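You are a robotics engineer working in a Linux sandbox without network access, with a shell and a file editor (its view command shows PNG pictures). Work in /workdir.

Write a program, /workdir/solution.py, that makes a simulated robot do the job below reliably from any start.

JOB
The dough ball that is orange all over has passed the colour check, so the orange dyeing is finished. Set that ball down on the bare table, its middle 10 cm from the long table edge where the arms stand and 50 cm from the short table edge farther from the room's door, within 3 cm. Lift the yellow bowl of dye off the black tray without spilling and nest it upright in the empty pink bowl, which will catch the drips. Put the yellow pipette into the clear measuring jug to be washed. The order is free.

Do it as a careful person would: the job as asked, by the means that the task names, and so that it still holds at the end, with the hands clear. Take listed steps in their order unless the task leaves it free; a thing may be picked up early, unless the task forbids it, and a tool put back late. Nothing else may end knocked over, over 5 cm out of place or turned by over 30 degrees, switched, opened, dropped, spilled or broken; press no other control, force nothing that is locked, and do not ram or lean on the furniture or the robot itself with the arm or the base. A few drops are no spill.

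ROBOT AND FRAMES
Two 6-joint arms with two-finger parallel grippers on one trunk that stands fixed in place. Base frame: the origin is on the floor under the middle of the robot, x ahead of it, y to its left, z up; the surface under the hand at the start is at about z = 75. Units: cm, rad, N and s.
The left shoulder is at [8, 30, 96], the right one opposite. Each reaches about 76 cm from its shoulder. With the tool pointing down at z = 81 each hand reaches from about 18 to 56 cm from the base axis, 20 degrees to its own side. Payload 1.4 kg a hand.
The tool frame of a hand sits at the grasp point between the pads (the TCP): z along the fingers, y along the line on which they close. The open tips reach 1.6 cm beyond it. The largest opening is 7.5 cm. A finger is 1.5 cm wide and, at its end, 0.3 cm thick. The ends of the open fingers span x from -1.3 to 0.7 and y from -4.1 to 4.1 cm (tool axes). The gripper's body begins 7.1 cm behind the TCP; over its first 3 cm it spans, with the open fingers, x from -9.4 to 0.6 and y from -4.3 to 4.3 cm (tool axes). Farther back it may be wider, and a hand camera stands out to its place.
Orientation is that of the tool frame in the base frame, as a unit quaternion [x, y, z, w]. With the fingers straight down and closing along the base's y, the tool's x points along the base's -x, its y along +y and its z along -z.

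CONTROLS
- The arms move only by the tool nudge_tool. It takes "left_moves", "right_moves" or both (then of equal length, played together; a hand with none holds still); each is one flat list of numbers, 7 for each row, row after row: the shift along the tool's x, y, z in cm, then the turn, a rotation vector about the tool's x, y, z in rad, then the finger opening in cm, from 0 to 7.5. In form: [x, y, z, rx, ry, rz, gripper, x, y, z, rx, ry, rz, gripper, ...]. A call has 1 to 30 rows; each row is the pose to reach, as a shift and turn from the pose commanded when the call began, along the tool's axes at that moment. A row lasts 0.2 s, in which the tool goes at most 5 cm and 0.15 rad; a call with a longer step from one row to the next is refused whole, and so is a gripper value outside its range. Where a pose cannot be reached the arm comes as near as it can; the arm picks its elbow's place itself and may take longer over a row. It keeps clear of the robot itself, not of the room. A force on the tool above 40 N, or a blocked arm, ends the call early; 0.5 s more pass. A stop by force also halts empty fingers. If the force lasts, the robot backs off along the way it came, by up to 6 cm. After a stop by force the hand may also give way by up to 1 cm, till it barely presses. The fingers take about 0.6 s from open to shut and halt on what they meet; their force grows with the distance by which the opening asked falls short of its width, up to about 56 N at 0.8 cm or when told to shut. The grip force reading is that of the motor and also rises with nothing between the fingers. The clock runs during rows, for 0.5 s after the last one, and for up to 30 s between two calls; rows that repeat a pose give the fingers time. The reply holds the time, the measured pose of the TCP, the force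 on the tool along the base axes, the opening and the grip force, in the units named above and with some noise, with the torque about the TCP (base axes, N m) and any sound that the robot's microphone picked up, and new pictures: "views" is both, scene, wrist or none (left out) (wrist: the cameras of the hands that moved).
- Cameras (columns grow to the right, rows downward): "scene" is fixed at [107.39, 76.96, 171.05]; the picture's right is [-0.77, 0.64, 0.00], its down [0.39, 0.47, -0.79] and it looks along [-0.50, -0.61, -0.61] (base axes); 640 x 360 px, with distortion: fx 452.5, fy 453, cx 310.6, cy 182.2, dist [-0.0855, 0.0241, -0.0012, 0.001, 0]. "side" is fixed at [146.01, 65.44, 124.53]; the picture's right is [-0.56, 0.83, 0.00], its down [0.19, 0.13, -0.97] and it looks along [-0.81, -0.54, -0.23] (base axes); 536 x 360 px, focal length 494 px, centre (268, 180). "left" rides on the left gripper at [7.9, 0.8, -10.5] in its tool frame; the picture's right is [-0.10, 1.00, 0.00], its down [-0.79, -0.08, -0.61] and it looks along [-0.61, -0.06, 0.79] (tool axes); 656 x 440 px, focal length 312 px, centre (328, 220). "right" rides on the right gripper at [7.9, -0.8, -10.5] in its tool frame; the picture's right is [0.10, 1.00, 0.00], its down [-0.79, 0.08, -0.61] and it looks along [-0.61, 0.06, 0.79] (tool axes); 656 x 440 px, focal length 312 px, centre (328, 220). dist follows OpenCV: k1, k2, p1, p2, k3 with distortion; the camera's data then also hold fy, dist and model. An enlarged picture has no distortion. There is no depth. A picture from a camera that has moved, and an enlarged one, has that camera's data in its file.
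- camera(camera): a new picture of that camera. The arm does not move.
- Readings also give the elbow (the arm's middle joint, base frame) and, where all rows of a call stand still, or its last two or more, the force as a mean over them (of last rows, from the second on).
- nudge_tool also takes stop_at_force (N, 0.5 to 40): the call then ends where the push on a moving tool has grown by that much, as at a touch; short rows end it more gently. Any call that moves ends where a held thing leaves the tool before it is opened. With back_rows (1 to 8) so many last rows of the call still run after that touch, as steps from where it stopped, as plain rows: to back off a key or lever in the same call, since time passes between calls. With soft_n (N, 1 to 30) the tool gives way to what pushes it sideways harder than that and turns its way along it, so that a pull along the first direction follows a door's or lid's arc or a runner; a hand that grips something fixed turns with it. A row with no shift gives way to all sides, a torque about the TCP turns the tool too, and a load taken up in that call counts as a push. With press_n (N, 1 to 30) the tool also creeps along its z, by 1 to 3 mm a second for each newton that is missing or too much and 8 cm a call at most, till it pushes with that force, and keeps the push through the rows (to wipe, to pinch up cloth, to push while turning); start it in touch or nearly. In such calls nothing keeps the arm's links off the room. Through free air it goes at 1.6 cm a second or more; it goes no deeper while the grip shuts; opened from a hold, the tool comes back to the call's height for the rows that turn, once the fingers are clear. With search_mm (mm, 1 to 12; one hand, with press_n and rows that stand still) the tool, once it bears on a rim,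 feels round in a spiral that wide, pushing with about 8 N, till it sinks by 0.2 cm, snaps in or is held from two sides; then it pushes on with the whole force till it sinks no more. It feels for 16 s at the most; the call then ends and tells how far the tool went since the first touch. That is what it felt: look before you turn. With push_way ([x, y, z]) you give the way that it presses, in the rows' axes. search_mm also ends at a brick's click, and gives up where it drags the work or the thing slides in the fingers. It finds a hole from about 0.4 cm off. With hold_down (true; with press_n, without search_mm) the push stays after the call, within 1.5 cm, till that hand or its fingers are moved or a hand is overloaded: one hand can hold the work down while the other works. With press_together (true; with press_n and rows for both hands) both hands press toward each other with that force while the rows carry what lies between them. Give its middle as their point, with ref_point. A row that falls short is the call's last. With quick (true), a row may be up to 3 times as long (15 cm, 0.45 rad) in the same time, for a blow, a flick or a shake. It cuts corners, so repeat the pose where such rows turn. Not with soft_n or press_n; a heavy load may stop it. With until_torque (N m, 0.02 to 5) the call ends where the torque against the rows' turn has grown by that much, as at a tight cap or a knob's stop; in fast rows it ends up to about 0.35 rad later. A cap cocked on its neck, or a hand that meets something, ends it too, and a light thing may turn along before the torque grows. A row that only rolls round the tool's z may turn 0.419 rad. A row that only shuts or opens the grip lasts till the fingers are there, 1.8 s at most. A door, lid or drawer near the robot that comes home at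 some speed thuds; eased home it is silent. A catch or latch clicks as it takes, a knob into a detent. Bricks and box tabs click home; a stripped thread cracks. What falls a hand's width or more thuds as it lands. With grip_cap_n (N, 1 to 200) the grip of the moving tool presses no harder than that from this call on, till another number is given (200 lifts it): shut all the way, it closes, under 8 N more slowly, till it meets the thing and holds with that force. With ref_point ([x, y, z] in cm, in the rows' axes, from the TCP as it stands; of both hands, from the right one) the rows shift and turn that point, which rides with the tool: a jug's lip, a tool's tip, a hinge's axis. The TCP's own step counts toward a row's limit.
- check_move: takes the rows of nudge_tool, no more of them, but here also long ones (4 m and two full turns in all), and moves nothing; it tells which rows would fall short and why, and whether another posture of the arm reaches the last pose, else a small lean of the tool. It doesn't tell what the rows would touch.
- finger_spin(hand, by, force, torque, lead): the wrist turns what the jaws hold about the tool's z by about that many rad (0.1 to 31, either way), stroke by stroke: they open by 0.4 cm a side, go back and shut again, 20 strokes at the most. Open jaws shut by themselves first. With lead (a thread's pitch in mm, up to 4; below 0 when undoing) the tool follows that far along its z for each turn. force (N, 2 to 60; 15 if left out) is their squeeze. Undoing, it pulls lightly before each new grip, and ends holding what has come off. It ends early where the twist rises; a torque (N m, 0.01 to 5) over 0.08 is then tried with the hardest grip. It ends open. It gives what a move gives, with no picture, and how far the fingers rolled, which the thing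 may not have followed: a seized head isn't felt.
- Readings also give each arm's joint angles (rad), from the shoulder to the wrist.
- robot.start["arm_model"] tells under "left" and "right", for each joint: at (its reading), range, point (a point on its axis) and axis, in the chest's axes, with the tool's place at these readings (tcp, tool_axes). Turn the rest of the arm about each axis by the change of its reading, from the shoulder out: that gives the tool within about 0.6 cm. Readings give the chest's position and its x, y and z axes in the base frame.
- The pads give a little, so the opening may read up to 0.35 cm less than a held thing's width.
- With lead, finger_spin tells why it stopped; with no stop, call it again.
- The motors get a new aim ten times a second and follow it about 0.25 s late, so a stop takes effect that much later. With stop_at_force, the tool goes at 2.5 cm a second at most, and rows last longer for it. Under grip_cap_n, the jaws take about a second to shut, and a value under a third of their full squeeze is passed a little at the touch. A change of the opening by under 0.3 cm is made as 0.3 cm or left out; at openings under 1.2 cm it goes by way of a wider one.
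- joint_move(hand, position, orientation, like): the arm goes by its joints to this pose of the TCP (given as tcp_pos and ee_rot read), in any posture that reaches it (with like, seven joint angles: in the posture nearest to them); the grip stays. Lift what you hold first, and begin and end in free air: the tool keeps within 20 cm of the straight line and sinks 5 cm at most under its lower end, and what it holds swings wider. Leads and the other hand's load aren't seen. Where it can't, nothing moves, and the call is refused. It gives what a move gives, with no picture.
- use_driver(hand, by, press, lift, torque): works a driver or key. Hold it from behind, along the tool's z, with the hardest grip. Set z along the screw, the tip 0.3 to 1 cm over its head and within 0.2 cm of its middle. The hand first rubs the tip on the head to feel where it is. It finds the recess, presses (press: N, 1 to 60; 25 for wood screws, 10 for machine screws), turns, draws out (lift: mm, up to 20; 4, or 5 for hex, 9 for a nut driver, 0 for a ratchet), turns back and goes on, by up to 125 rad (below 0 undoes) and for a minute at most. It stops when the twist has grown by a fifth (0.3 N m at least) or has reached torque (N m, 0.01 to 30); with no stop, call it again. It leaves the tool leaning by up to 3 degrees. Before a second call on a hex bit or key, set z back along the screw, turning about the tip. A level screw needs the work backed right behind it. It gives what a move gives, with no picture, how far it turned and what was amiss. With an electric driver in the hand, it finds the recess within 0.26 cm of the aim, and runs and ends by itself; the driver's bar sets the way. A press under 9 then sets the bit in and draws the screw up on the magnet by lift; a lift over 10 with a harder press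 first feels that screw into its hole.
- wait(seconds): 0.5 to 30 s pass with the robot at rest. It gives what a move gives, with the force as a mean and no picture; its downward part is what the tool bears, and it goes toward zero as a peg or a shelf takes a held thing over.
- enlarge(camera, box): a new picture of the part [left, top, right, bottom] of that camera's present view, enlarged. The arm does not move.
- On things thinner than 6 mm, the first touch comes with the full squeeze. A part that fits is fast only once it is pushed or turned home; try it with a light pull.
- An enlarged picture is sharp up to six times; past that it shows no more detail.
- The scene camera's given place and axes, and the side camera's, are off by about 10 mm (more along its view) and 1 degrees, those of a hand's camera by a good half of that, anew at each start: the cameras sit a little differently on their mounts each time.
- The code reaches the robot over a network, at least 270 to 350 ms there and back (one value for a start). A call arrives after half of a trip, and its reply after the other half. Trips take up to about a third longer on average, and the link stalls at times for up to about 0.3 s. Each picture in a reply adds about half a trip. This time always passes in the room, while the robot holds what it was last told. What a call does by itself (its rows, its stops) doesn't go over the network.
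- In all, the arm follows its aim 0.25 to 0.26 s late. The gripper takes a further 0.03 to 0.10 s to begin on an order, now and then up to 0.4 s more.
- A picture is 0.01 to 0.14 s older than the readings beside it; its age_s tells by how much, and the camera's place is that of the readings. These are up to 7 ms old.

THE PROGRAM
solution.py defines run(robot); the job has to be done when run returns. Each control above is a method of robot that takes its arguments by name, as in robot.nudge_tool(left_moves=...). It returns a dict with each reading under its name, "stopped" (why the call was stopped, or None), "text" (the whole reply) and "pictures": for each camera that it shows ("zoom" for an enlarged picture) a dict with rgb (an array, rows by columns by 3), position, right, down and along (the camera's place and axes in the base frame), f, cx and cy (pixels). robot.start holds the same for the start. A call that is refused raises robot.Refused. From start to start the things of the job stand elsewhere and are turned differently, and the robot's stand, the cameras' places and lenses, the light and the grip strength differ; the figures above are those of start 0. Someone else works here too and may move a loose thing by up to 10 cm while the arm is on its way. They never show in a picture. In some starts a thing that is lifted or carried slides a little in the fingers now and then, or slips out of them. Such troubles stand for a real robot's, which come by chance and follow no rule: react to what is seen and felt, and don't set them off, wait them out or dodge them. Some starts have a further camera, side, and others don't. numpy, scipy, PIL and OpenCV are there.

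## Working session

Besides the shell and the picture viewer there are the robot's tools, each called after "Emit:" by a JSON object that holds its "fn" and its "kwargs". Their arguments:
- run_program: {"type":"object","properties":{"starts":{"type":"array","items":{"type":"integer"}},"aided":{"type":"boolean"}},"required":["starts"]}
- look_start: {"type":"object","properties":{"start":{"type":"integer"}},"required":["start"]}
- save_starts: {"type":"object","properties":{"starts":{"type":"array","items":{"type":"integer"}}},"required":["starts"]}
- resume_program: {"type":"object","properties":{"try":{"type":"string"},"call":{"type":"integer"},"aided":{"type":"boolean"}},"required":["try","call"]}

Start 0 reads:
time: 0.0
left_tcp_pos: [39.78, 29.99, 88.5]
left_ee_rot: [0.004, 1.0, 0.003, 0.003]
left_force: [-0.3, -0.1, -0.6]
left_torque: [-0.01, -0.03, 0.0]
left_finger_gap: 7.49
left_grasp_force: 0.1
left_joint angles: [0.005, 0.466, 0.0, 1.628, 1.042, 1.578, -0.005]
left_elbow: [19.91, 29.9, 119.59]
right_tcp_pos: [39.86, -30.23, 88.4]
right_ee_rot: [0.0, 1.0, -0.002, 0.002]
right_force: [-0.5, -0.7, -0.3]
right_torque: [-0.03, -0.01, 0.01]
right_finger_gap: 7.49
right_grasp_force: 0.0
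right_joint angles: [-0.003, 0.469, 0.0, 1.627, 1.04, 1.576, -0.003]
right_elbow: [19.9, -30.11, 119.6]
chest position: [0.0, -0.01, 96.0]
chest axes: [[1.0, 0.0, 0.0], [0.0, 1.0, 0.0], [0.0, 0.0, 1.0]]
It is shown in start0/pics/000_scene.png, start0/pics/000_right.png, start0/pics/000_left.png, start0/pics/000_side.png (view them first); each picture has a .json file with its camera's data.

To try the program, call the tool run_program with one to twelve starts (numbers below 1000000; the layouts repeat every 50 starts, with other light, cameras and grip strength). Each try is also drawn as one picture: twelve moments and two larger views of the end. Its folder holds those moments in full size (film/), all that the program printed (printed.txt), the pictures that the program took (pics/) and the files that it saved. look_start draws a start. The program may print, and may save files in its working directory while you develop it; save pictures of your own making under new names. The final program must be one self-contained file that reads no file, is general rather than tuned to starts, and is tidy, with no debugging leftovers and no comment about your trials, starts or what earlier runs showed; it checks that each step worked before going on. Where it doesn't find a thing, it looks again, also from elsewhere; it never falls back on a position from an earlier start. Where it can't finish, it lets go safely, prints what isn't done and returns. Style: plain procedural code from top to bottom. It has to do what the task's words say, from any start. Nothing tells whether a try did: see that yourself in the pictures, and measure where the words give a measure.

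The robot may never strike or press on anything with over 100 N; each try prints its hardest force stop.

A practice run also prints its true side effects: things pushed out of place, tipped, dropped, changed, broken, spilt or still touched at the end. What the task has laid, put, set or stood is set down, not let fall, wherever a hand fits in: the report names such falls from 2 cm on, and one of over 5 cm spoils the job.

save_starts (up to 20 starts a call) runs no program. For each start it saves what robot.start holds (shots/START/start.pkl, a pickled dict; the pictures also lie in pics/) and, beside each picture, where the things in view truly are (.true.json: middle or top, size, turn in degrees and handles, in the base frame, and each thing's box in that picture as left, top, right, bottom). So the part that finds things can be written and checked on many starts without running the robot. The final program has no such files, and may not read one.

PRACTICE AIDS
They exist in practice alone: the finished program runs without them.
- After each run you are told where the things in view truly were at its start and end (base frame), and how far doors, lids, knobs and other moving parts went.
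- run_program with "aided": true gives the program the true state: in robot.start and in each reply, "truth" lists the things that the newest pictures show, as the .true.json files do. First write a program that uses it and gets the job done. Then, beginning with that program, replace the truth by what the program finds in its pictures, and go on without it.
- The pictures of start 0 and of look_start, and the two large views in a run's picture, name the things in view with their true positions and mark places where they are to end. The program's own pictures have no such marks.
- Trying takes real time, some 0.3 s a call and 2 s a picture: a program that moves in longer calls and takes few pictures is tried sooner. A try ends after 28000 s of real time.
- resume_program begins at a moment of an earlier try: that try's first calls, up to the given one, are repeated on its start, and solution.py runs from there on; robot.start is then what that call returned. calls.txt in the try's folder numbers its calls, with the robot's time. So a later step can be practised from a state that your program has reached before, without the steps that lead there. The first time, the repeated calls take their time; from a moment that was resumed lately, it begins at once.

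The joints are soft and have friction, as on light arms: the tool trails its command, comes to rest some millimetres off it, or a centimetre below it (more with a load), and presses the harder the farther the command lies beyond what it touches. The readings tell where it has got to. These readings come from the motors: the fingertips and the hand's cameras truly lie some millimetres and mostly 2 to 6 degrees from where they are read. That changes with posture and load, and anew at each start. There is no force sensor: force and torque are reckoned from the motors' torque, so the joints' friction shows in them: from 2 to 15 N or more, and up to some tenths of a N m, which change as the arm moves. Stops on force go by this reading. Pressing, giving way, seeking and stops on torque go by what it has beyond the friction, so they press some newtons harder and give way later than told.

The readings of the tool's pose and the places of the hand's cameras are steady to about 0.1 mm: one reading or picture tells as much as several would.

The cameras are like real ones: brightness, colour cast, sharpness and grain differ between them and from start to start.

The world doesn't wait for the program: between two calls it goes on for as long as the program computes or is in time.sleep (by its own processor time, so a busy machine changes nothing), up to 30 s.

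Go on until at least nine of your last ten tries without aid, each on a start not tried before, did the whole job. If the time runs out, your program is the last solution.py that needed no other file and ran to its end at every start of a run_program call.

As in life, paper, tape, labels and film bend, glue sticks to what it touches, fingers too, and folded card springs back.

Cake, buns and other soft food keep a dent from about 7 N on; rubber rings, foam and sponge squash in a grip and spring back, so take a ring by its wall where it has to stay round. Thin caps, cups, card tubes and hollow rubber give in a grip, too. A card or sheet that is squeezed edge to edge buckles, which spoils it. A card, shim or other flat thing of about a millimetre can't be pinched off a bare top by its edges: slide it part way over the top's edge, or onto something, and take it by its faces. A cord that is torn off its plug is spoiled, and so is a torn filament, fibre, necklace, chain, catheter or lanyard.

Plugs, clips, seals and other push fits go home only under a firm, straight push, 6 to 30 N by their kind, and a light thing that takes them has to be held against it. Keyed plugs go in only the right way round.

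```bash
cd /workdir; ls -laR . | head -50; cat start0/pics/*.json; nproc; free -g; python3 -V; python3 -c "import cv2, scipy, numpy; print(cv2.__version__, scipy.__version__, numpy.__version__)"
```

```text
.:
total 16
drwxr-xr-x  4 agent agent 4096 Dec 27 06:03 .
drwxr-xr-x 22 root  root  4096 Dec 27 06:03 ..
drwxr-xr-x  2 agent agent 4096 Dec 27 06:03 pics
drwxr-xr-x  3 agent agent 4096 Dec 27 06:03 start0

./pics:
total 8
drwxr-xr-x 2 agent agent 4096 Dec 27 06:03 .
drwxr-xr-x 4 agent agent 4096 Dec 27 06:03 ..

./start0:
total 12
drwxr-xr-x 3 agent agent 4096 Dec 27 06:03 .
drwxr-xr-x 4 agent agent 4096 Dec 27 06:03 ..
drwxr-xr-x 2 agent agent 4096 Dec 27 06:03 pics

./start0/pics:
total 1548
drwxr-xr-x 2 agent agent   4096 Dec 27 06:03 .
drwxr-xr-x 3 agent agent   4096 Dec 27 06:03 ..
-rw-r--r-- 1 agent agent    196 Jan  1  1970 000_left.json
-rw-r--r-- 1 agent agent 462576 Jan  1  1970 000_left.png
-rw-r--r-- 1 agent agent    195 Jan  1  1970 000_right.json
-rw-r--r-- 1 agent agent 425623 Jan  1  1970 000_right.png
-rw-r--r-- 1 agent agent    274 Jan  1  1970 000_scene.json
-rw-r--r-- 1 agent agent 364832 Jan  1  1970 000_scene.png
-rw-r--r-- 1 agent agent    197 Jan  1  1970 000_side.json
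-rw-r--r-- 1 agent agent 300978 Jan  1  1970 000_side.png
{"position": [31.86, 30.84, 98.96], "right": [0.1069, 0.9942, 0.0081], "down": [0.7831, -0.0892, 0.6154], "along": [0.6126, -0.0594, -0.7881], "f": 311.5, "cx": 328.0, "cy": 220.0, "age_s": 0.089}{"position": [31.99, -30.95, 98.82], "right": [-0.0974, 0.9952, -0.005], "down": [0.7837, 0.0798, 0.6159], "along": [0.6134, 0.0561, -0.7877], "f": 311.5, "cx": 328.0, "cy": 220.0, "age_s": 0.08}{"position": [107.39, 76.96, 171.05], "right": [-0.769, 0.6392, 0.0], "down": [0.3921, 0.4718, -0.7897], "along": [-0.5048, -0.6073, -0.6134], "f": 452.5, "cx": 310.6, "cy": 182.2, "fy": 453.0, "dist": [-0.0855, 0.0241, -0.0012, 0.001, 0], "model": "radial", "age_s": 0.081}{"position": [146.01, 65.44, 124.53], "right": [-0.5551, 0.8318, 0.0], "down": [0.1894, 0.1264, -0.9737], "along": [-0.8099, -0.5405, -0.2277], "f": 494.5, "cx": 268.0, "cy": 180.0, "age_s": 0.083}2
               total        used        free      shared  buff/cache   available
Mem:               3           0           3           0           0           3
Swap:              0           0           0
Python 3.13.15
4.12.0 1.16.1 2.3.5
```

View /workdir/start0/pics/000_scene.png

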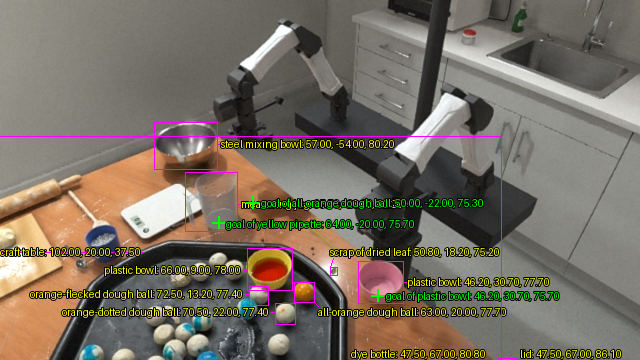

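View /workdir/start0/pics/000_right.png

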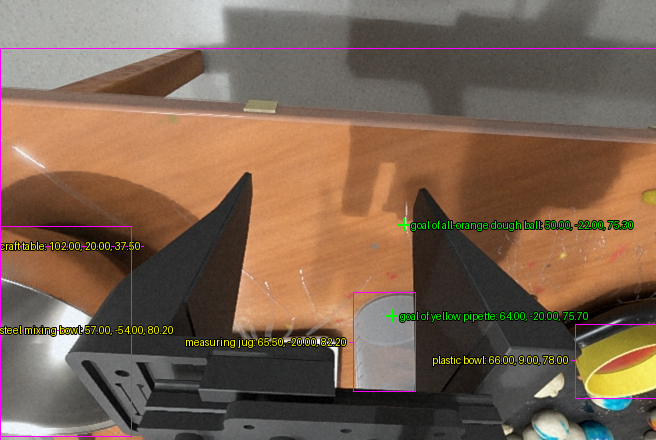

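View /workdir/start0/pics/000_left.png

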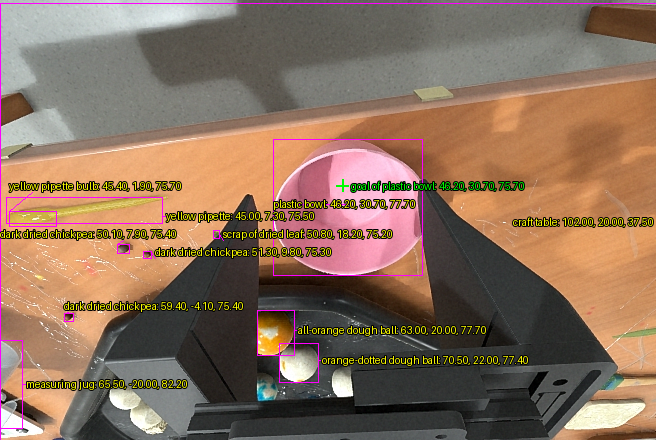

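View /workdir/start0/pics/000_side.png

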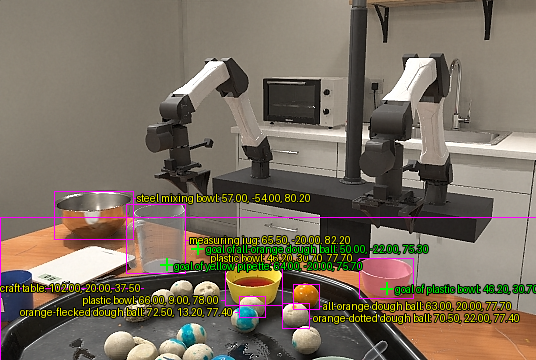

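Emit:
{"fn": "save_starts", "kwargs": {"starts": [0,1,2,3,4,5,6,7,8,9,10,11,12,13,14,15,16,17,18,19]}}

```text
shots/0: start.pkl, pics/000_scene.true.json, pics/000_right.true.json, pics/000_left.true.json, pics/000_side.true.json
shots/1: start.pkl, pics/000_scene.true.json, pics/000_right.true.json, pics/000_left.true.json, pics/000_side.true.json
shots/2: start.pkl, pics/000_scene.true.json, pics/000_right.true.json, pics/000_left.true.json, pics/000_side.true.json
shots/3: start.pkl, pics/000_scene.true.json, pics/000_right.true.json, pics/000_left.true.json, pics/000_side.true.json
shots/4: start.pkl, pics/000_scene.true.json, pics/000_right.true.json, pics/000_left.true.json, pics/000_side.true.json
shots/5: start.pkl, pics/000_scene.true.json, pics/000_right.true.json, pics/000_left.true.json, pics/000_side.true.json
shots/6: start.pkl, pics/000_scene.true.json, pics/000_right.true.json, pics/000_left.true.json, pics/000_side.true.json
shots/7: start.pkl, pics/000_scene.true.json, pics/000_right.true.json, pics/000_left.true.json, pics/000_side.true.json
shots/8: start.pkl, pics/000_scene.true.json, pics/000_right.true.json, pics/000_left.true.json, pics/000_side.true.json
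shots/9: start.pkl, pics/000_scene.true.json, pics/000_right.true.json, pics/000_left.true.json, pics/000_side.true.json
shots/10: start.pkl, pics/000_scene.true.json, pics/000_right.true.json, pics/000_left.true.json, pics/000_side.true.json
shots/11: start.pkl, pics/000_scene.true.json, pics/000_right.true.json, pics/000_left.true.json, pics/000_side.true.json
shots/12: start.pkl, pics/000_scene.true.json, pics/000_right.true.json, pics/000_left.true.json, pics/000_side.true.json
shots/13: start.pkl, pics/000_scene.true.json, pics/000_right.true.json, pics/000_left.true.json, pics/000_side.true.json
shots/14: start.pkl, pics/000_scene.true.json, pics/000_right.true.json, pics/000_left.true.json, pics/000_side.true.json
shots/15: start.pkl, pics/000_scene.true.json, pics/000_right.true.json, pics/000_left.true.json, pics/000_side.true.json
shots/16: start.pkl, pics/000_scene.true.json, pics/000_right.true.json, pics/000_left.true.json, pics/000_side.true.json
shots/17: start.pkl, pics/000_scene.true.json, pics/000_right.true.json, pics/000_left.true.json, pics/000_side.true.json
shots/18: start.pkl, pics/000_scene.true.json, pics/000_right.true.json, pics/000_left.true.json, pics/000_side.true.json
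shots/19: start.pkl, pics/000_scene.true.json, pics/000_right.true.json, pics/000_left.true.json, pics/000_side.true.json
```

```bash
cd /workdir; ls -R shots/0; for c in scene left right side; do echo $c; cat shots/0/pics/000_$c.true.json; echo; done; python3 -c "
import pickle
d=pickle.load(open('shots/0/start.pkl','rb'))
for k,v in d.items():
    if k!='pictures': print(k, ':', v)
for k,v in d['pictures'].items():
    print(k,{a:(b if a!='rgb' else b.shape) for a,b in v.items()})
"
```

```text
shots/0:
pics
start.pkl

shots/0/pics:
000_left.json
000_left.png
000_left.true.json
000_right.json
000_right.png
000_right.true.json
000_scene.json
000_scene.png
000_scene.true.json
000_side.json
000_side.png
000_side.true.json
scene
{"time_s": 0.0, "things": [{"name": "all-orange dough ball", "centre": [63.0, 20.0, 77.7], "size": [5.4, 5.1, 4.8], "yaw": 90.0, "tilt": 0, "foot_top_z": [75.3, 80.1], "box": [294, 282, 314, 302]}, {"name": "craft table", "centre": [102.0, 20.0, 37.5], "size": [184.0, 124.0, 75.0], "yaw": 90.0, "tilt": 0, "foot_top_z": [0.0, 75.0], "box": [-21, 136, 501, 371]}, {"name": "plastic bowl", "centre": [66.0, 9.0, 78.0], "size": [11.9, 11.7, 5.5], "yaw": 90.0, "tilt": 0, "foot_top_z": [75.3, 80.8], "box": [247, 248, 292, 290]}, {"name": "plastic bowl", "centre": [46.2, 30.7, 77.7], "size": [11.6, 11.4, 5.5], "yaw": 88.0, "tilt": 0, "foot_top_z": [75.0, 80.5], "box": [358, 261, 403, 303]}, {"name": "yellow pipette", "centre": [45.0, 7.3, 75.5], "size": [14.8, 1.0, 1.3], "yaw": -90.0, "tilt": 2, "foot_top_z": [74.6, 76.4]}, {"name": "measuring jug", "centre": [65.5, -20.0, 82.2], "size": [17.3, 12.0, 14.5], "yaw": 0.0, "tilt": 0, "foot_top_z": [75.0, 89.5], "handles": [[73.5, -20.0, 83.0]], "box": [185, 172, 237, 231]}, {"name": "scrap of dried leaf", "centre":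 [50.8, 18.2, 75.2], "size": [1.9, 2.7, 0.4], "yaw": 90.0, "tilt": 0, "foot_top_z": [75.0, 75.4], "box": [330, 267, 337, 275]}, {"name": "dark dried chickpea", "centre": [51.3, 9.8, 75.3], "size": [0.7, 0.7, 0.6], "yaw": 90.0, "tilt": 0, "foot_top_z": [75.0, 75.6]}, {"name": "dark dried chickpea", "centre": [50.1, 7.9, 75.4], "size": [1.0, 0.9, 0.9], "yaw": 90.0, "tilt": 0, "foot_top_z": [75.0, 75.9]}, {"name": "steel mixing bowl", "centre": [57.0, -54.0, 80.2], "size": [22.0, 21.7, 10.5], "yaw": 90.0, "tilt": 0, "foot_top_z": [75.0, 85.5], "box": [154, 122, 217, 169]}, {"name": "yellow pipette bulb", "centre": [45.4, 1.9, 75.7], "handles": [[45.8, 1.9, 75.7]], "moves": "slides", "axis": [-1.0, -0.01, 0.0], "now": -0.0, "shut_open": [0.0, 0.6]}, {"name": "orange-dotted dough ball", "centre": [70.5, 22.0, 77.4], "size": [5.0, 5.0, 4.2], "yaw": 90.0, "tilt": 0, "foot_top_z": [75.3, 79.5], "box": [275, 303, 295, 324]}, {"name": "dark dried chickpea", "centre": [59.4, -4.1, 75.4], "size": [0.9, 0.9, 0.8], "yaw": 90.0, "tilt": 0, "foot_top_z": [75.0, 75.8]}, {"name": "lid", "centre": [47.5, 67.0, 86.1], "size": [3.1, 3.1, 1.7], "yaw": 98.0, "tilt": 0, "foot_top_z": [85.2, 86.9], "box": [498, 358, 516, 371]}, {"name": "orange-flecked dough ball", "centre": [72.5, 13.2, 77.4], "size": [5.2, 4.6, 4.1], "yaw": 90.0, "tilt": 0, "foot_top_z": [75.3, 79.4], "box": [249, 286, 268, 305]}, {"name": "dye bottle", "centre": [47.5, 67.0, 80.8], "size": [4.3, 4.3, 11.6], "yaw": 98.0, "tilt": 0, "foot_top_z": [75.0, 86.6], "box": [492, 366, 499, 371]}]}
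left
{"time_s": 0.0, "things": [{"name": "all-orange dough ball", "centre": [63.0, 20.0, 77.7], "size": [5.4, 5.1, 4.8], "yaw": 90.0, "tilt": 0, "foot_top_z": [75.3, 80.1], "box": [257, 310, 294, 355]}, {"name": "craft table", "centre": [102.0, 20.0, 37.5], "size": [184.0, 124.0, 75.0], "yaw": 90.0, "tilt": 0, "foot_top_z": [0.0, 75.0], "box": [0, 3, 656, 440]}, {"name": "plastic bowl", "centre": [66.0, 9.0, 78.0], "size": [11.9, 11.7, 5.5], "yaw": 90.0, "tilt": 0, "foot_top_z": [75.3, 80.8]}, {"name": "plastic bowl", "centre": [46.2, 30.7, 77.7], "size": [11.6, 11.4, 5.5], "yaw": 88.0, "tilt": 0, "foot_top_z": [75.0, 80.5], "box": [273, 139, 422, 275]}, {"name": "yellow pipette", "centre": [45.0, 7.3, 75.5], "size": [14.8, 1.0, 1.3], "yaw": -90.0, "tilt": 2, "foot_top_z": [74.6, 76.4], "box": [6, 197, 162, 223]}, {"name": "measuring jug", "centre": [65.5, -20.0, 82.2], "size": [17.3, 12.0, 14.5], "yaw": 0.0, "tilt": 0, "foot_top_z": [75.0, 89.5], "handles": [[73.5, -20.0, 83.0]], "box": [0, 340, 22, 428]}, {"name": "scrap of dried leaf", "centre": [50.8, 18.2, 75.2], "size": [1.9, 2.7, 0.4], "yaw": 90.0, "tilt": 0, "foot_top_z": [75.0, 75.4], "box": [213, 230, 219, 238]}, {"name": "dark dried chickpea", "centre": [51.3, 9.8, 75.3], "size": [0.7, 0.7, 0.6], "yaw": 90.0, "tilt": 0, "foot_top_z": [75.0, 75.6], "box": [143, 251, 151, 258]}, {"name": "dark dried chickpea", "centre": [50.1, 7.9, 75.4], "size": [1.0, 0.9, 0.9], "yaw": 90.0, "tilt": 0, "foot_top_z": [75.0, 75.9], "box": [117, 244, 129, 253]}, {"name": "steel mixing bowl", "centre": [57.0, -54.0, 80.2], "size": [22.0, 21.7, 10.5], "yaw": 90.0, "tilt": 0, "foot_top_z": [75.0, 85.5]}, {"name": "yellow pipette bulb", "centre": [45.4, 1.9, 75.7], "handles": [[45.8, 1.9, 75.7]], "moves": "slides", "axis": [-1.0, -0.01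, 0.0], "now": -0.0, "shut_open": [0.0, 0.6], "box": [9, 211, 56, 226]}, {"name": "orange-dotted dough ball", "centre": [70.5, 22.0, 77.4], "size": [5.0, 5.0, 4.2], "yaw": 90.0, "tilt": 0, "foot_top_z": [75.3, 79.5], "box": [279, 343, 318, 382]}, {"name": "dark dried chickpea", "centre": [59.4, -4.1, 75.4], "size": [0.9, 0.9, 0.8], "yaw": 90.0, "tilt": 0, "foot_top_z": [75.0, 75.8], "box": [64, 313, 73, 321]}, {"name": "lid", "centre": [47.5, 67.0, 86.1], "size": [3.1, 3.1, 1.7], "yaw": 98.0, "tilt": 0, "foot_top_z": [85.2, 86.9]}, {"name": "orange-flecked dough ball", "centre": [72.5, 13.2, 77.4], "size": [5.2, 4.6, 4.1], "yaw": 90.0, "tilt": 0, "foot_top_z": [75.3, 79.4]}, {"name": "dye bottle", "centre": [47.5, 67.0, 80.8], "size": [4.3, 4.3, 11.6], "yaw": 98.0, "tilt": 0, "foot_top_z": [75.0, 86.6]}]}
right
{"time_s": 0.0, "things": [{"name": "all-orange dough ball", "centre": [63.0, 20.0, 77.7], "size": [5.4, 5.1, 4.8], "yaw": 90.0, "tilt": 0, "foot_top_z": [75.3, 80.1]}, {"name": "craft table", "centre": [102.0, 20.0, 37.5], "size": [184.0, 124.0, 75.0], "yaw": 90.0, "tilt": 0, "foot_top_z": [0.0, 75.0], "box": [0, 48, 656, 440]}, {"name": "plastic bowl", "centre": [66.0, 9.0, 78.0], "size": [11.9, 11.7, 5.5], "yaw": 90.0, "tilt": 0, "foot_top_z": [75.3, 80.8], "box": [575, 324, 656, 398]}, {"name": "plastic bowl", "centre": [46.2, 30.7, 77.7], "size": [11.6, 11.4, 5.5], "yaw": 88.0, "tilt": 0, "foot_top_z": [75.0, 80.5]}, {"name": "yellow pipette", "centre": [45.0, 7.3, 75.5], "size": [14.8, 1.0, 1.3], "yaw": -90.0, "tilt": 2, "foot_top_z": [74.6, 76.4]}, {"name": "measuring jug", "centre": [65.5, -20.0, 82.2], "size": [17.3, 12.0, 14.5], "yaw": 0.0, "tilt": 0, "foot_top_z": [75.0, 89.5], "handles": [[73.5, -20.0, 83.0]], "box": [353, 292, 415, 391]}, {"name": "scrap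 of dried leaf", "centre": [50.8, 18.2, 75.2], "size": [1.9, 2.7, 0.4], "yaw": 90.0, "tilt": 0, "foot_top_z": [75.0, 75.4]}, {"name": "dark dried chickpea", "centre": [51.3, 9.8, 75.3], "size": [0.7, 0.7, 0.6], "yaw": 90.0, "tilt": 0, "foot_top_z": [75.0, 75.6]}, {"name": "dark dried chickpea", "centre": [50.1, 7.9, 75.4], "size": [1.0, 0.9, 0.9], "yaw": 90.0, "tilt": 0, "foot_top_z": [75.0, 75.9]}, {"name": "steel mixing bowl", "centre": [57.0, -54.0, 80.2], "size": [22.0, 21.7, 10.5], "yaw": 90.0, "tilt": 0, "foot_top_z": [75.0, 85.5], "box": [0, 226, 131, 436]}, {"name": "yellow pipette bulb", "centre": [45.4, 1.9, 75.7], "handles": [[45.8, 1.9, 75.7]], "moves": "slides", "axis": [-1.0, -0.01, 0.0], "now": -0.0, "shut_open": [0.0, 0.6]}, {"name": "orange-dotted dough ball", "centre": [70.5, 22.0, 77.4], "size": [5.0, 5.0, 4.2], "yaw": 90.0, "tilt": 0, "foot_top_z": [75.3, 79.5]}, {"name": "dark dried chickpea", "centre": [59.4, -4.1, 75.4], "size": [0.9, 0.9, 0.8], "yaw": 90.0, "tilt": 0, "foot_top_z": [75.0, 75.8]}, {"name": "lid", "centre": [47.5, 67.0, 86.1], "size": [3.1, 3.1, 1.7], "yaw": 98.0, "tilt": 0, "foot_top_z": [85.2, 86.9]}, {"name": "orange-flecked dough ball", "centre": [72.5, 13.2, 77.4], "size": [5.2, 4.6, 4.1], "yaw": 90.0, "tilt": 0, "foot_top_z": [75.3, 79.4]}, {"name": "dye bottle", "centre": [47.5, 67.0, 80.8], "size": [4.3, 4.3, 11.6], "yaw": 98.0, "tilt": 0, "foot_top_z": [75.0, 86.6]}]}
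side
{"time_s": 0.0, "things": [{"name": "all-orange dough ball", "centre": [63.0, 20.0, 77.7], "size": [5.4, 5.1, 4.8], "yaw": 90.0, "tilt": 0, "foot_top_z": [75.3, 80.1], "box": [293, 284, 319, 309]}, {"name": "craft table", "centre": [102.0, 20.0, 37.5], "size": [184.0, 124.0, 75.0], "yaw": 90.0, "tilt": 0, "foot_top_z": [0.0, 75.0], "box": [0, 217, 536, 360]}, {"name": "plastic bowl", "centre": [66.0, 9.0, 78.0], "size": [11.9, 11.7, 5.5], "yaw": 90.0, "tilt": 0, "foot_top_z": [75.3, 80.8], "box": [225, 264, 282, 305]}, {"name": "plastic bowl", "centre": [46.2, 30.7, 77.7], "size": [11.6, 11.4, 5.5], "yaw": 88.0, "tilt": 0, "foot_top_z": [75.0, 80.5], "box": [359, 258, 413, 298]}, {"name": "yellow pipette", "centre": [45.0, 7.3, 75.5], "size": [14.8, 1.0, 1.3], "yaw": -90.0, "tilt": 2, "foot_top_z": [74.6, 76.4]}, {"name": "measuring jug", "centre": [65.5, -20.0, 82.2], "size": [17.3, 12.0, 14.5], "yaw": 0.0, "tilt": 0, "foot_top_z": [75.0, 89.5], "handles": [[73.5, -20.0, 83.0]], "box": [126, 204, 185, 273]}, {"name": "scrap of dried leaf", "centre": [50.8, 18.2, 75.2], "size": [1.9, 2.7, 0.4], "yaw": 90.0, "tilt": 0, "foot_top_z": [75.0, 75.4]}, {"name": "dark dried chickpea", "centre": [51.3, 9.8, 75.3], "size": [0.7, 0.7, 0.6], "yaw": 90.0, "tilt": 0, "foot_top_z": [75.0, 75.6]}, {"name": "dark dried chickpea", "centre": [50.1, 7.9, 75.4], "size": [1.0, 0.9, 0.9], "yaw": 90.0, "tilt": 0, "foot_top_z": [75.0, 75.9]}, {"name": "steel mixing bowl", "centre": [57.0, -54.0, 80.2], "size": [22.0, 21.7, 10.5], "yaw": 90.0, "tilt": 0, "foot_top_z": [75.0, 85.5], "box": [54, 191, 133, 239]}, {"name": "yellow pipette bulb", "centre": [45.4, 1.9, 75.7], "handles": [[45.8, 1.9, 75.7]], "moves": "slides", "axis": [-1.0, -0.01, 0.0], "now": -0.0, "shut_open": [0.0, 0.6]}, {"name":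 "orange-dotted dough ball", "centre": [70.5, 22.0, 77.4], "size": [5.0, 5.0, 4.2], "yaw": 90.0, "tilt": 0, "foot_top_z": [75.3, 79.5], "box": [282, 303, 309, 328]}, {"name": "dark dried chickpea", "centre": [59.4, -4.1, 75.4], "size": [0.9, 0.9, 0.8], "yaw": 90.0, "tilt": 0, "foot_top_z": [75.0, 75.8]}, {"name": "lid", "centre": [47.5, 67.0, 86.1], "size": [3.1, 3.1, 1.7], "yaw": 98.0, "tilt": 0, "foot_top_z": [85.2, 86.9]}, {"name": "orange-flecked dough ball", "centre": [72.5, 13.2, 77.4], "size": [5.2, 4.6, 4.1], "yaw": 90.0, "tilt": 0, "foot_top_z": [75.3, 79.4], "box": [239, 296, 265, 317]}, {"name": "dye bottle", "centre": [47.5, 67.0, 80.8], "size": [4.3, 4.3, 11.6], "yaw": 98.0, "tilt": 0, "foot_top_z": [75.0, 86.6]}]}
stopped : None
text : time: 0.0
left_tcp_pos: [39.78, 29.99, 88.5]
left_ee_rot: [0.004, 1.0, 0.003, 0.003]
left_force: [-0.3, -0.1, -0.6]
left_torque: [-0.01, -0.03, 0.0]
left_finger_gap: 7.49
left_grasp_force: 0.1
left_joint angles: [0.005, 0.466, 0.0, 1.628, 1.042, 1.578, -0.005]
left_elbow: [19.91, 29.9, 119.59]
right_tcp_pos: [39.86, -30.23, 88.4]
right_ee_rot: [0.0, 1.0, -0.002, 0.002]
right_force: [-0.5, -0.7, -0.3]
right_torque: [-0.03, -0.01, 0.01]
right_finger_gap: 7.49
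right_grasp_force: 0.0
right_joint angles: [-0.003, 0.469, 0.0, 1.627, 1.04, 1.576, -0.003]
right_elbow: [19.9, -30.11, 119.6]
chest position: [0.0, -0.01, 96.0]
chest axes: [[1.0, 0.0, 0.0], [0.0, 1.0, 0.0], [0.0, 0.0, 1.0]]
time : 0.0
left_tcp_pos : [39.78, 29.99, 88.5]
left_ee_rot : [0.004, 1.0, 0.003, 0.003]
left_force : [-0.3, -0.1, -0.6]
left_torque : [-0.01, -0.03, 0.0]
left_finger_gap : 7.49
left_grasp_force : 0.1
left_joint angles : [0.005, 0.466, 0.0, 1.628, 1.042, 1.578, -0.005]
left_elbow : [19.91, 29.9, 119.59]
right_tcp_pos : [39.86, -30.23, 88.4]
right_ee_rot : [0.0, 1.0, -0.002, 0.002]
right_force : [-0.5, -0.7, -0.3]
right_torque : [-0.03, -0.01, 0.01]
right_finger_gap : 7.49
right_grasp_force : 0.0
right_joint angles : [-0.003, 0.469, 0.0, 1.627, 1.04, 1.576, -0.003]
right_elbow : [19.9, -30.11, 119.6]
chest position : [0.0, -0.01, 96.0]
chest axes : [[1.0, 0.0, 0.0], [0.0, 1.0, 0.0], [0.0, 0.0, 1.0]]
arm_model : {'left': {'at': [0.00489, 0.46548, 0.0, 1.62874, 1.04214, 1.57848, -0.00454], 'range': [[-2.58309, 3.01942], [-1.53589, 2.05949], [0.0, 0.0], [0.03491, 3.05433], [-1.53589, 1.53589], [0.03491, 3.10669], [-2.05949, 2.05949]], 'point': [[6.0, 30.0, -4.09], [8.0, 29.99, 0.0], [8.0, 29.99, 0.0], [19.85, 29.93, 23.59], [44.07, 29.81, 16.54], [48.06, 29.8, 9.16], [44.12, 29.84, 5.61]], 'axis': [[0.0, 0.0, -1.0], [0.0048, 1.0, 0.0], [0.0, 0.0, 0.0], [0.0048, 1.0, 0.0], [0.0048, 1.0, 0.0], [1.0, -0.0048, 0.0051], [-0.0052, -0.0077, 1.0]], 'slides': [False, False, False, False, False, False, False], 'tcp': [39.79, 29.99, -7.51], 'tool_axes': [[-0.9999, 0.0094, -0.0051], [0.0094, 0.9999, 0.0078], [0.0052, 0.0077, -1.0]]}, 'right': {'at': [-0.00401, 0.46897, 0.0, 1.62734, 1.03969, 1.57533, -0.00401], 'range': [[-2.58309, 3.01942], [-1.53589, 2.05949], [0.0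, 0.0], [0.03491, 3.05433], [-1.53589, 1.53589], [0.03491, 3.10669], [-2.05949, 2.05949]], 'point': [[6.0, -30.0, -4.09], [8.0, -30.01, 0.0], [8.0, -30.01, 0.0], [19.93, -30.05, 23.55], [44.13, -30.15, 16.45], [48.13, -30.17, 9.07], [44.19, -30.17, 5.52]], 'axis': [[0.0, 0.0, 1.0], [0.004, 1.0, 0.0], [0.0, 0.0, 0.0], [0.004, 1.0, 0.0], [0.004, 1.0, 0.0], [-1.0, 0.004, -0.0056], [0.0056, -0.0045, -1.0]], 'slides': [False, False, False, False, False, False, False], 'tcp': [39.87, -30.23, -7.6], 'tool_axes': [[-1.0, 0.0, -0.0056], [0.0001, 1.0, -0.0045], [0.0056, -0.0045, -1.0]]}}
scene {'position': array([107.39,  76.96, 171.05]), 'right': array([-0.769 ,  0.6392,  0.    ]), 'down': array([ 0.3921,  0.4718, -0.7897]), 'along': array([-0.5048, -0.6073, -0.6134]), 'f': 452.5, 'cx': 310.6, 'cy': 182.2, 'fy': 453.0, 'dist': array([-0.0855,  0.0241, -0.0012,  0.001 ,  0.    ]), 'model': 'radial', 'age_s': 0.081, 'rgb': (360, 640, 3)}
right {'position': array([ 31.99, -30.95,  98.82]), 'right': array([-0.0974,  0.9952, -0.005 ]), 'down': array([0.7837, 0.0798, 0.6159]), 'along': array([ 0.6134,  0.0561, -0.7877]), 'f': 311.5, 'cx': 328.0, 'cy': 220.0, 'age_s': 0.08, 'rgb': (440, 656, 3)}
left {'position': array([31.86, 30.84, 98.96]), 'right': array([0.1069, 0.9942, 0.0081]), 'down': array([ 0.7831, -0.0892,  0.6154]), 'along': array([ 0.6126, -0.0594, -0.7881]), 'f': 311.5, 'cx': 328.0, 'cy': 220.0, 'age_s': 0.089, 'rgb': (440, 656, 3)}
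side {'position': array([146.01,  65.44, 124.53]), 'right': array([-0.5551,  0.8318,  0.    ]), 'down': array([ 0.1894,  0.1264, -0.9737]), 'along': array([-0.8099, -0.5405, -0.2277]), 'f': 494.5, 'cx': 268.0, 'cy': 180.0, 'age_s': 0.083, 'rgb': (360, 536, 3)}
```

Emit:
{"fn": "save_starts", "kwargs": {"starts": [20,21,22,23,24,25,26,27,28,29,30,31,32,33,34,35,36,37,38,39]}}

```text
shots/20: start.pkl, pics/000_scene.true.json, pics/000_right.true.json, pics/000_left.true.json, pics/000_side.true.json
shots/21: start.pkl, pics/000_scene.true.json, pics/000_right.true.json, pics/000_left.true.json, pics/000_side.true.json
shots/22: start.pkl, pics/000_scene.true.json, pics/000_right.true.json, pics/000_left.true.json, pics/000_side.true.json
shots/23: start.pkl, pics/000_scene.true.json, pics/000_right.true.json, pics/000_left.true.json, pics/000_side.true.json
shots/24: start.pkl, pics/000_scene.true.json, pics/000_right.true.json, pics/000_left.true.json, pics/000_side.true.json
shots/25: start.pkl, pics/000_scene.true.json, pics/000_right.true.json, pics/000_left.true.json, pics/000_side.true.json
shots/26: start.pkl, pics/000_scene.true.json, pics/000_right.true.json, pics/000_left.true.json, pics/000_side.true.json
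shots/27: start.pkl, pics/000_scene.true.json, pics/000_right.true.json, pics/000_left.true.json, pics/000_side.true.json
shots/28: start.pkl, pics/000_scene.true.json, pics/000_right.true.json, pics/000_left.true.json, pics/000_side.true.json
shots/29: start.pkl, pics/000_scene.true.json, pics/000_right.true.json, pics/000_left.true.json, pics/000_side.true.json
shots/30: start.pkl, pics/000_scene.true.json, pics/000_right.true.json, pics/000_left.true.json, pics/000_side.true.json
shots/31: start.pkl, pics/000_scene.true.json, pics/000_right.true.json, pics/000_left.true.json, pics/000_side.true.json
shots/32: start.pkl, pics/000_scene.true.json, pics/000_right.true.json, pics/000_left.true.json, pics/000_side.true.json
shots/33: start.pkl, pics/000_scene.true.json, pics/000_right.true.json, pics/000_left.true.json, pics/000_side.true.json
shots/34: start.pkl, pics/000_scene.true.json, pics/000_right.true.json, pics/000_left.true.json, pics/000_side.true.json
shots/35: start.pkl, pics/000_scene.true.json, pics/000_right.true.json, pics/000_left.true.json, pics/000_side.true.json
shots/36: start.pkl, pics/000_scene.true.json, pics/000_right.true.json, pics/000_left.true.json, pics/000_side.true.json
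shots/37: start.pkl, pics/000_scene.true.json, pics/000_right.true.json, pics/000_left.true.json, pics/000_side.true.json
shots/38: start.pkl, pics/000_scene.true.json, pics/000_right.true.json, pics/000_left.true.json, pics/000_side.true.json
shots/39: start.pkl, pics/000_scene.true.json, pics/000_right.true.json, pics/000_left.true.json, pics/000_side.true.json
```

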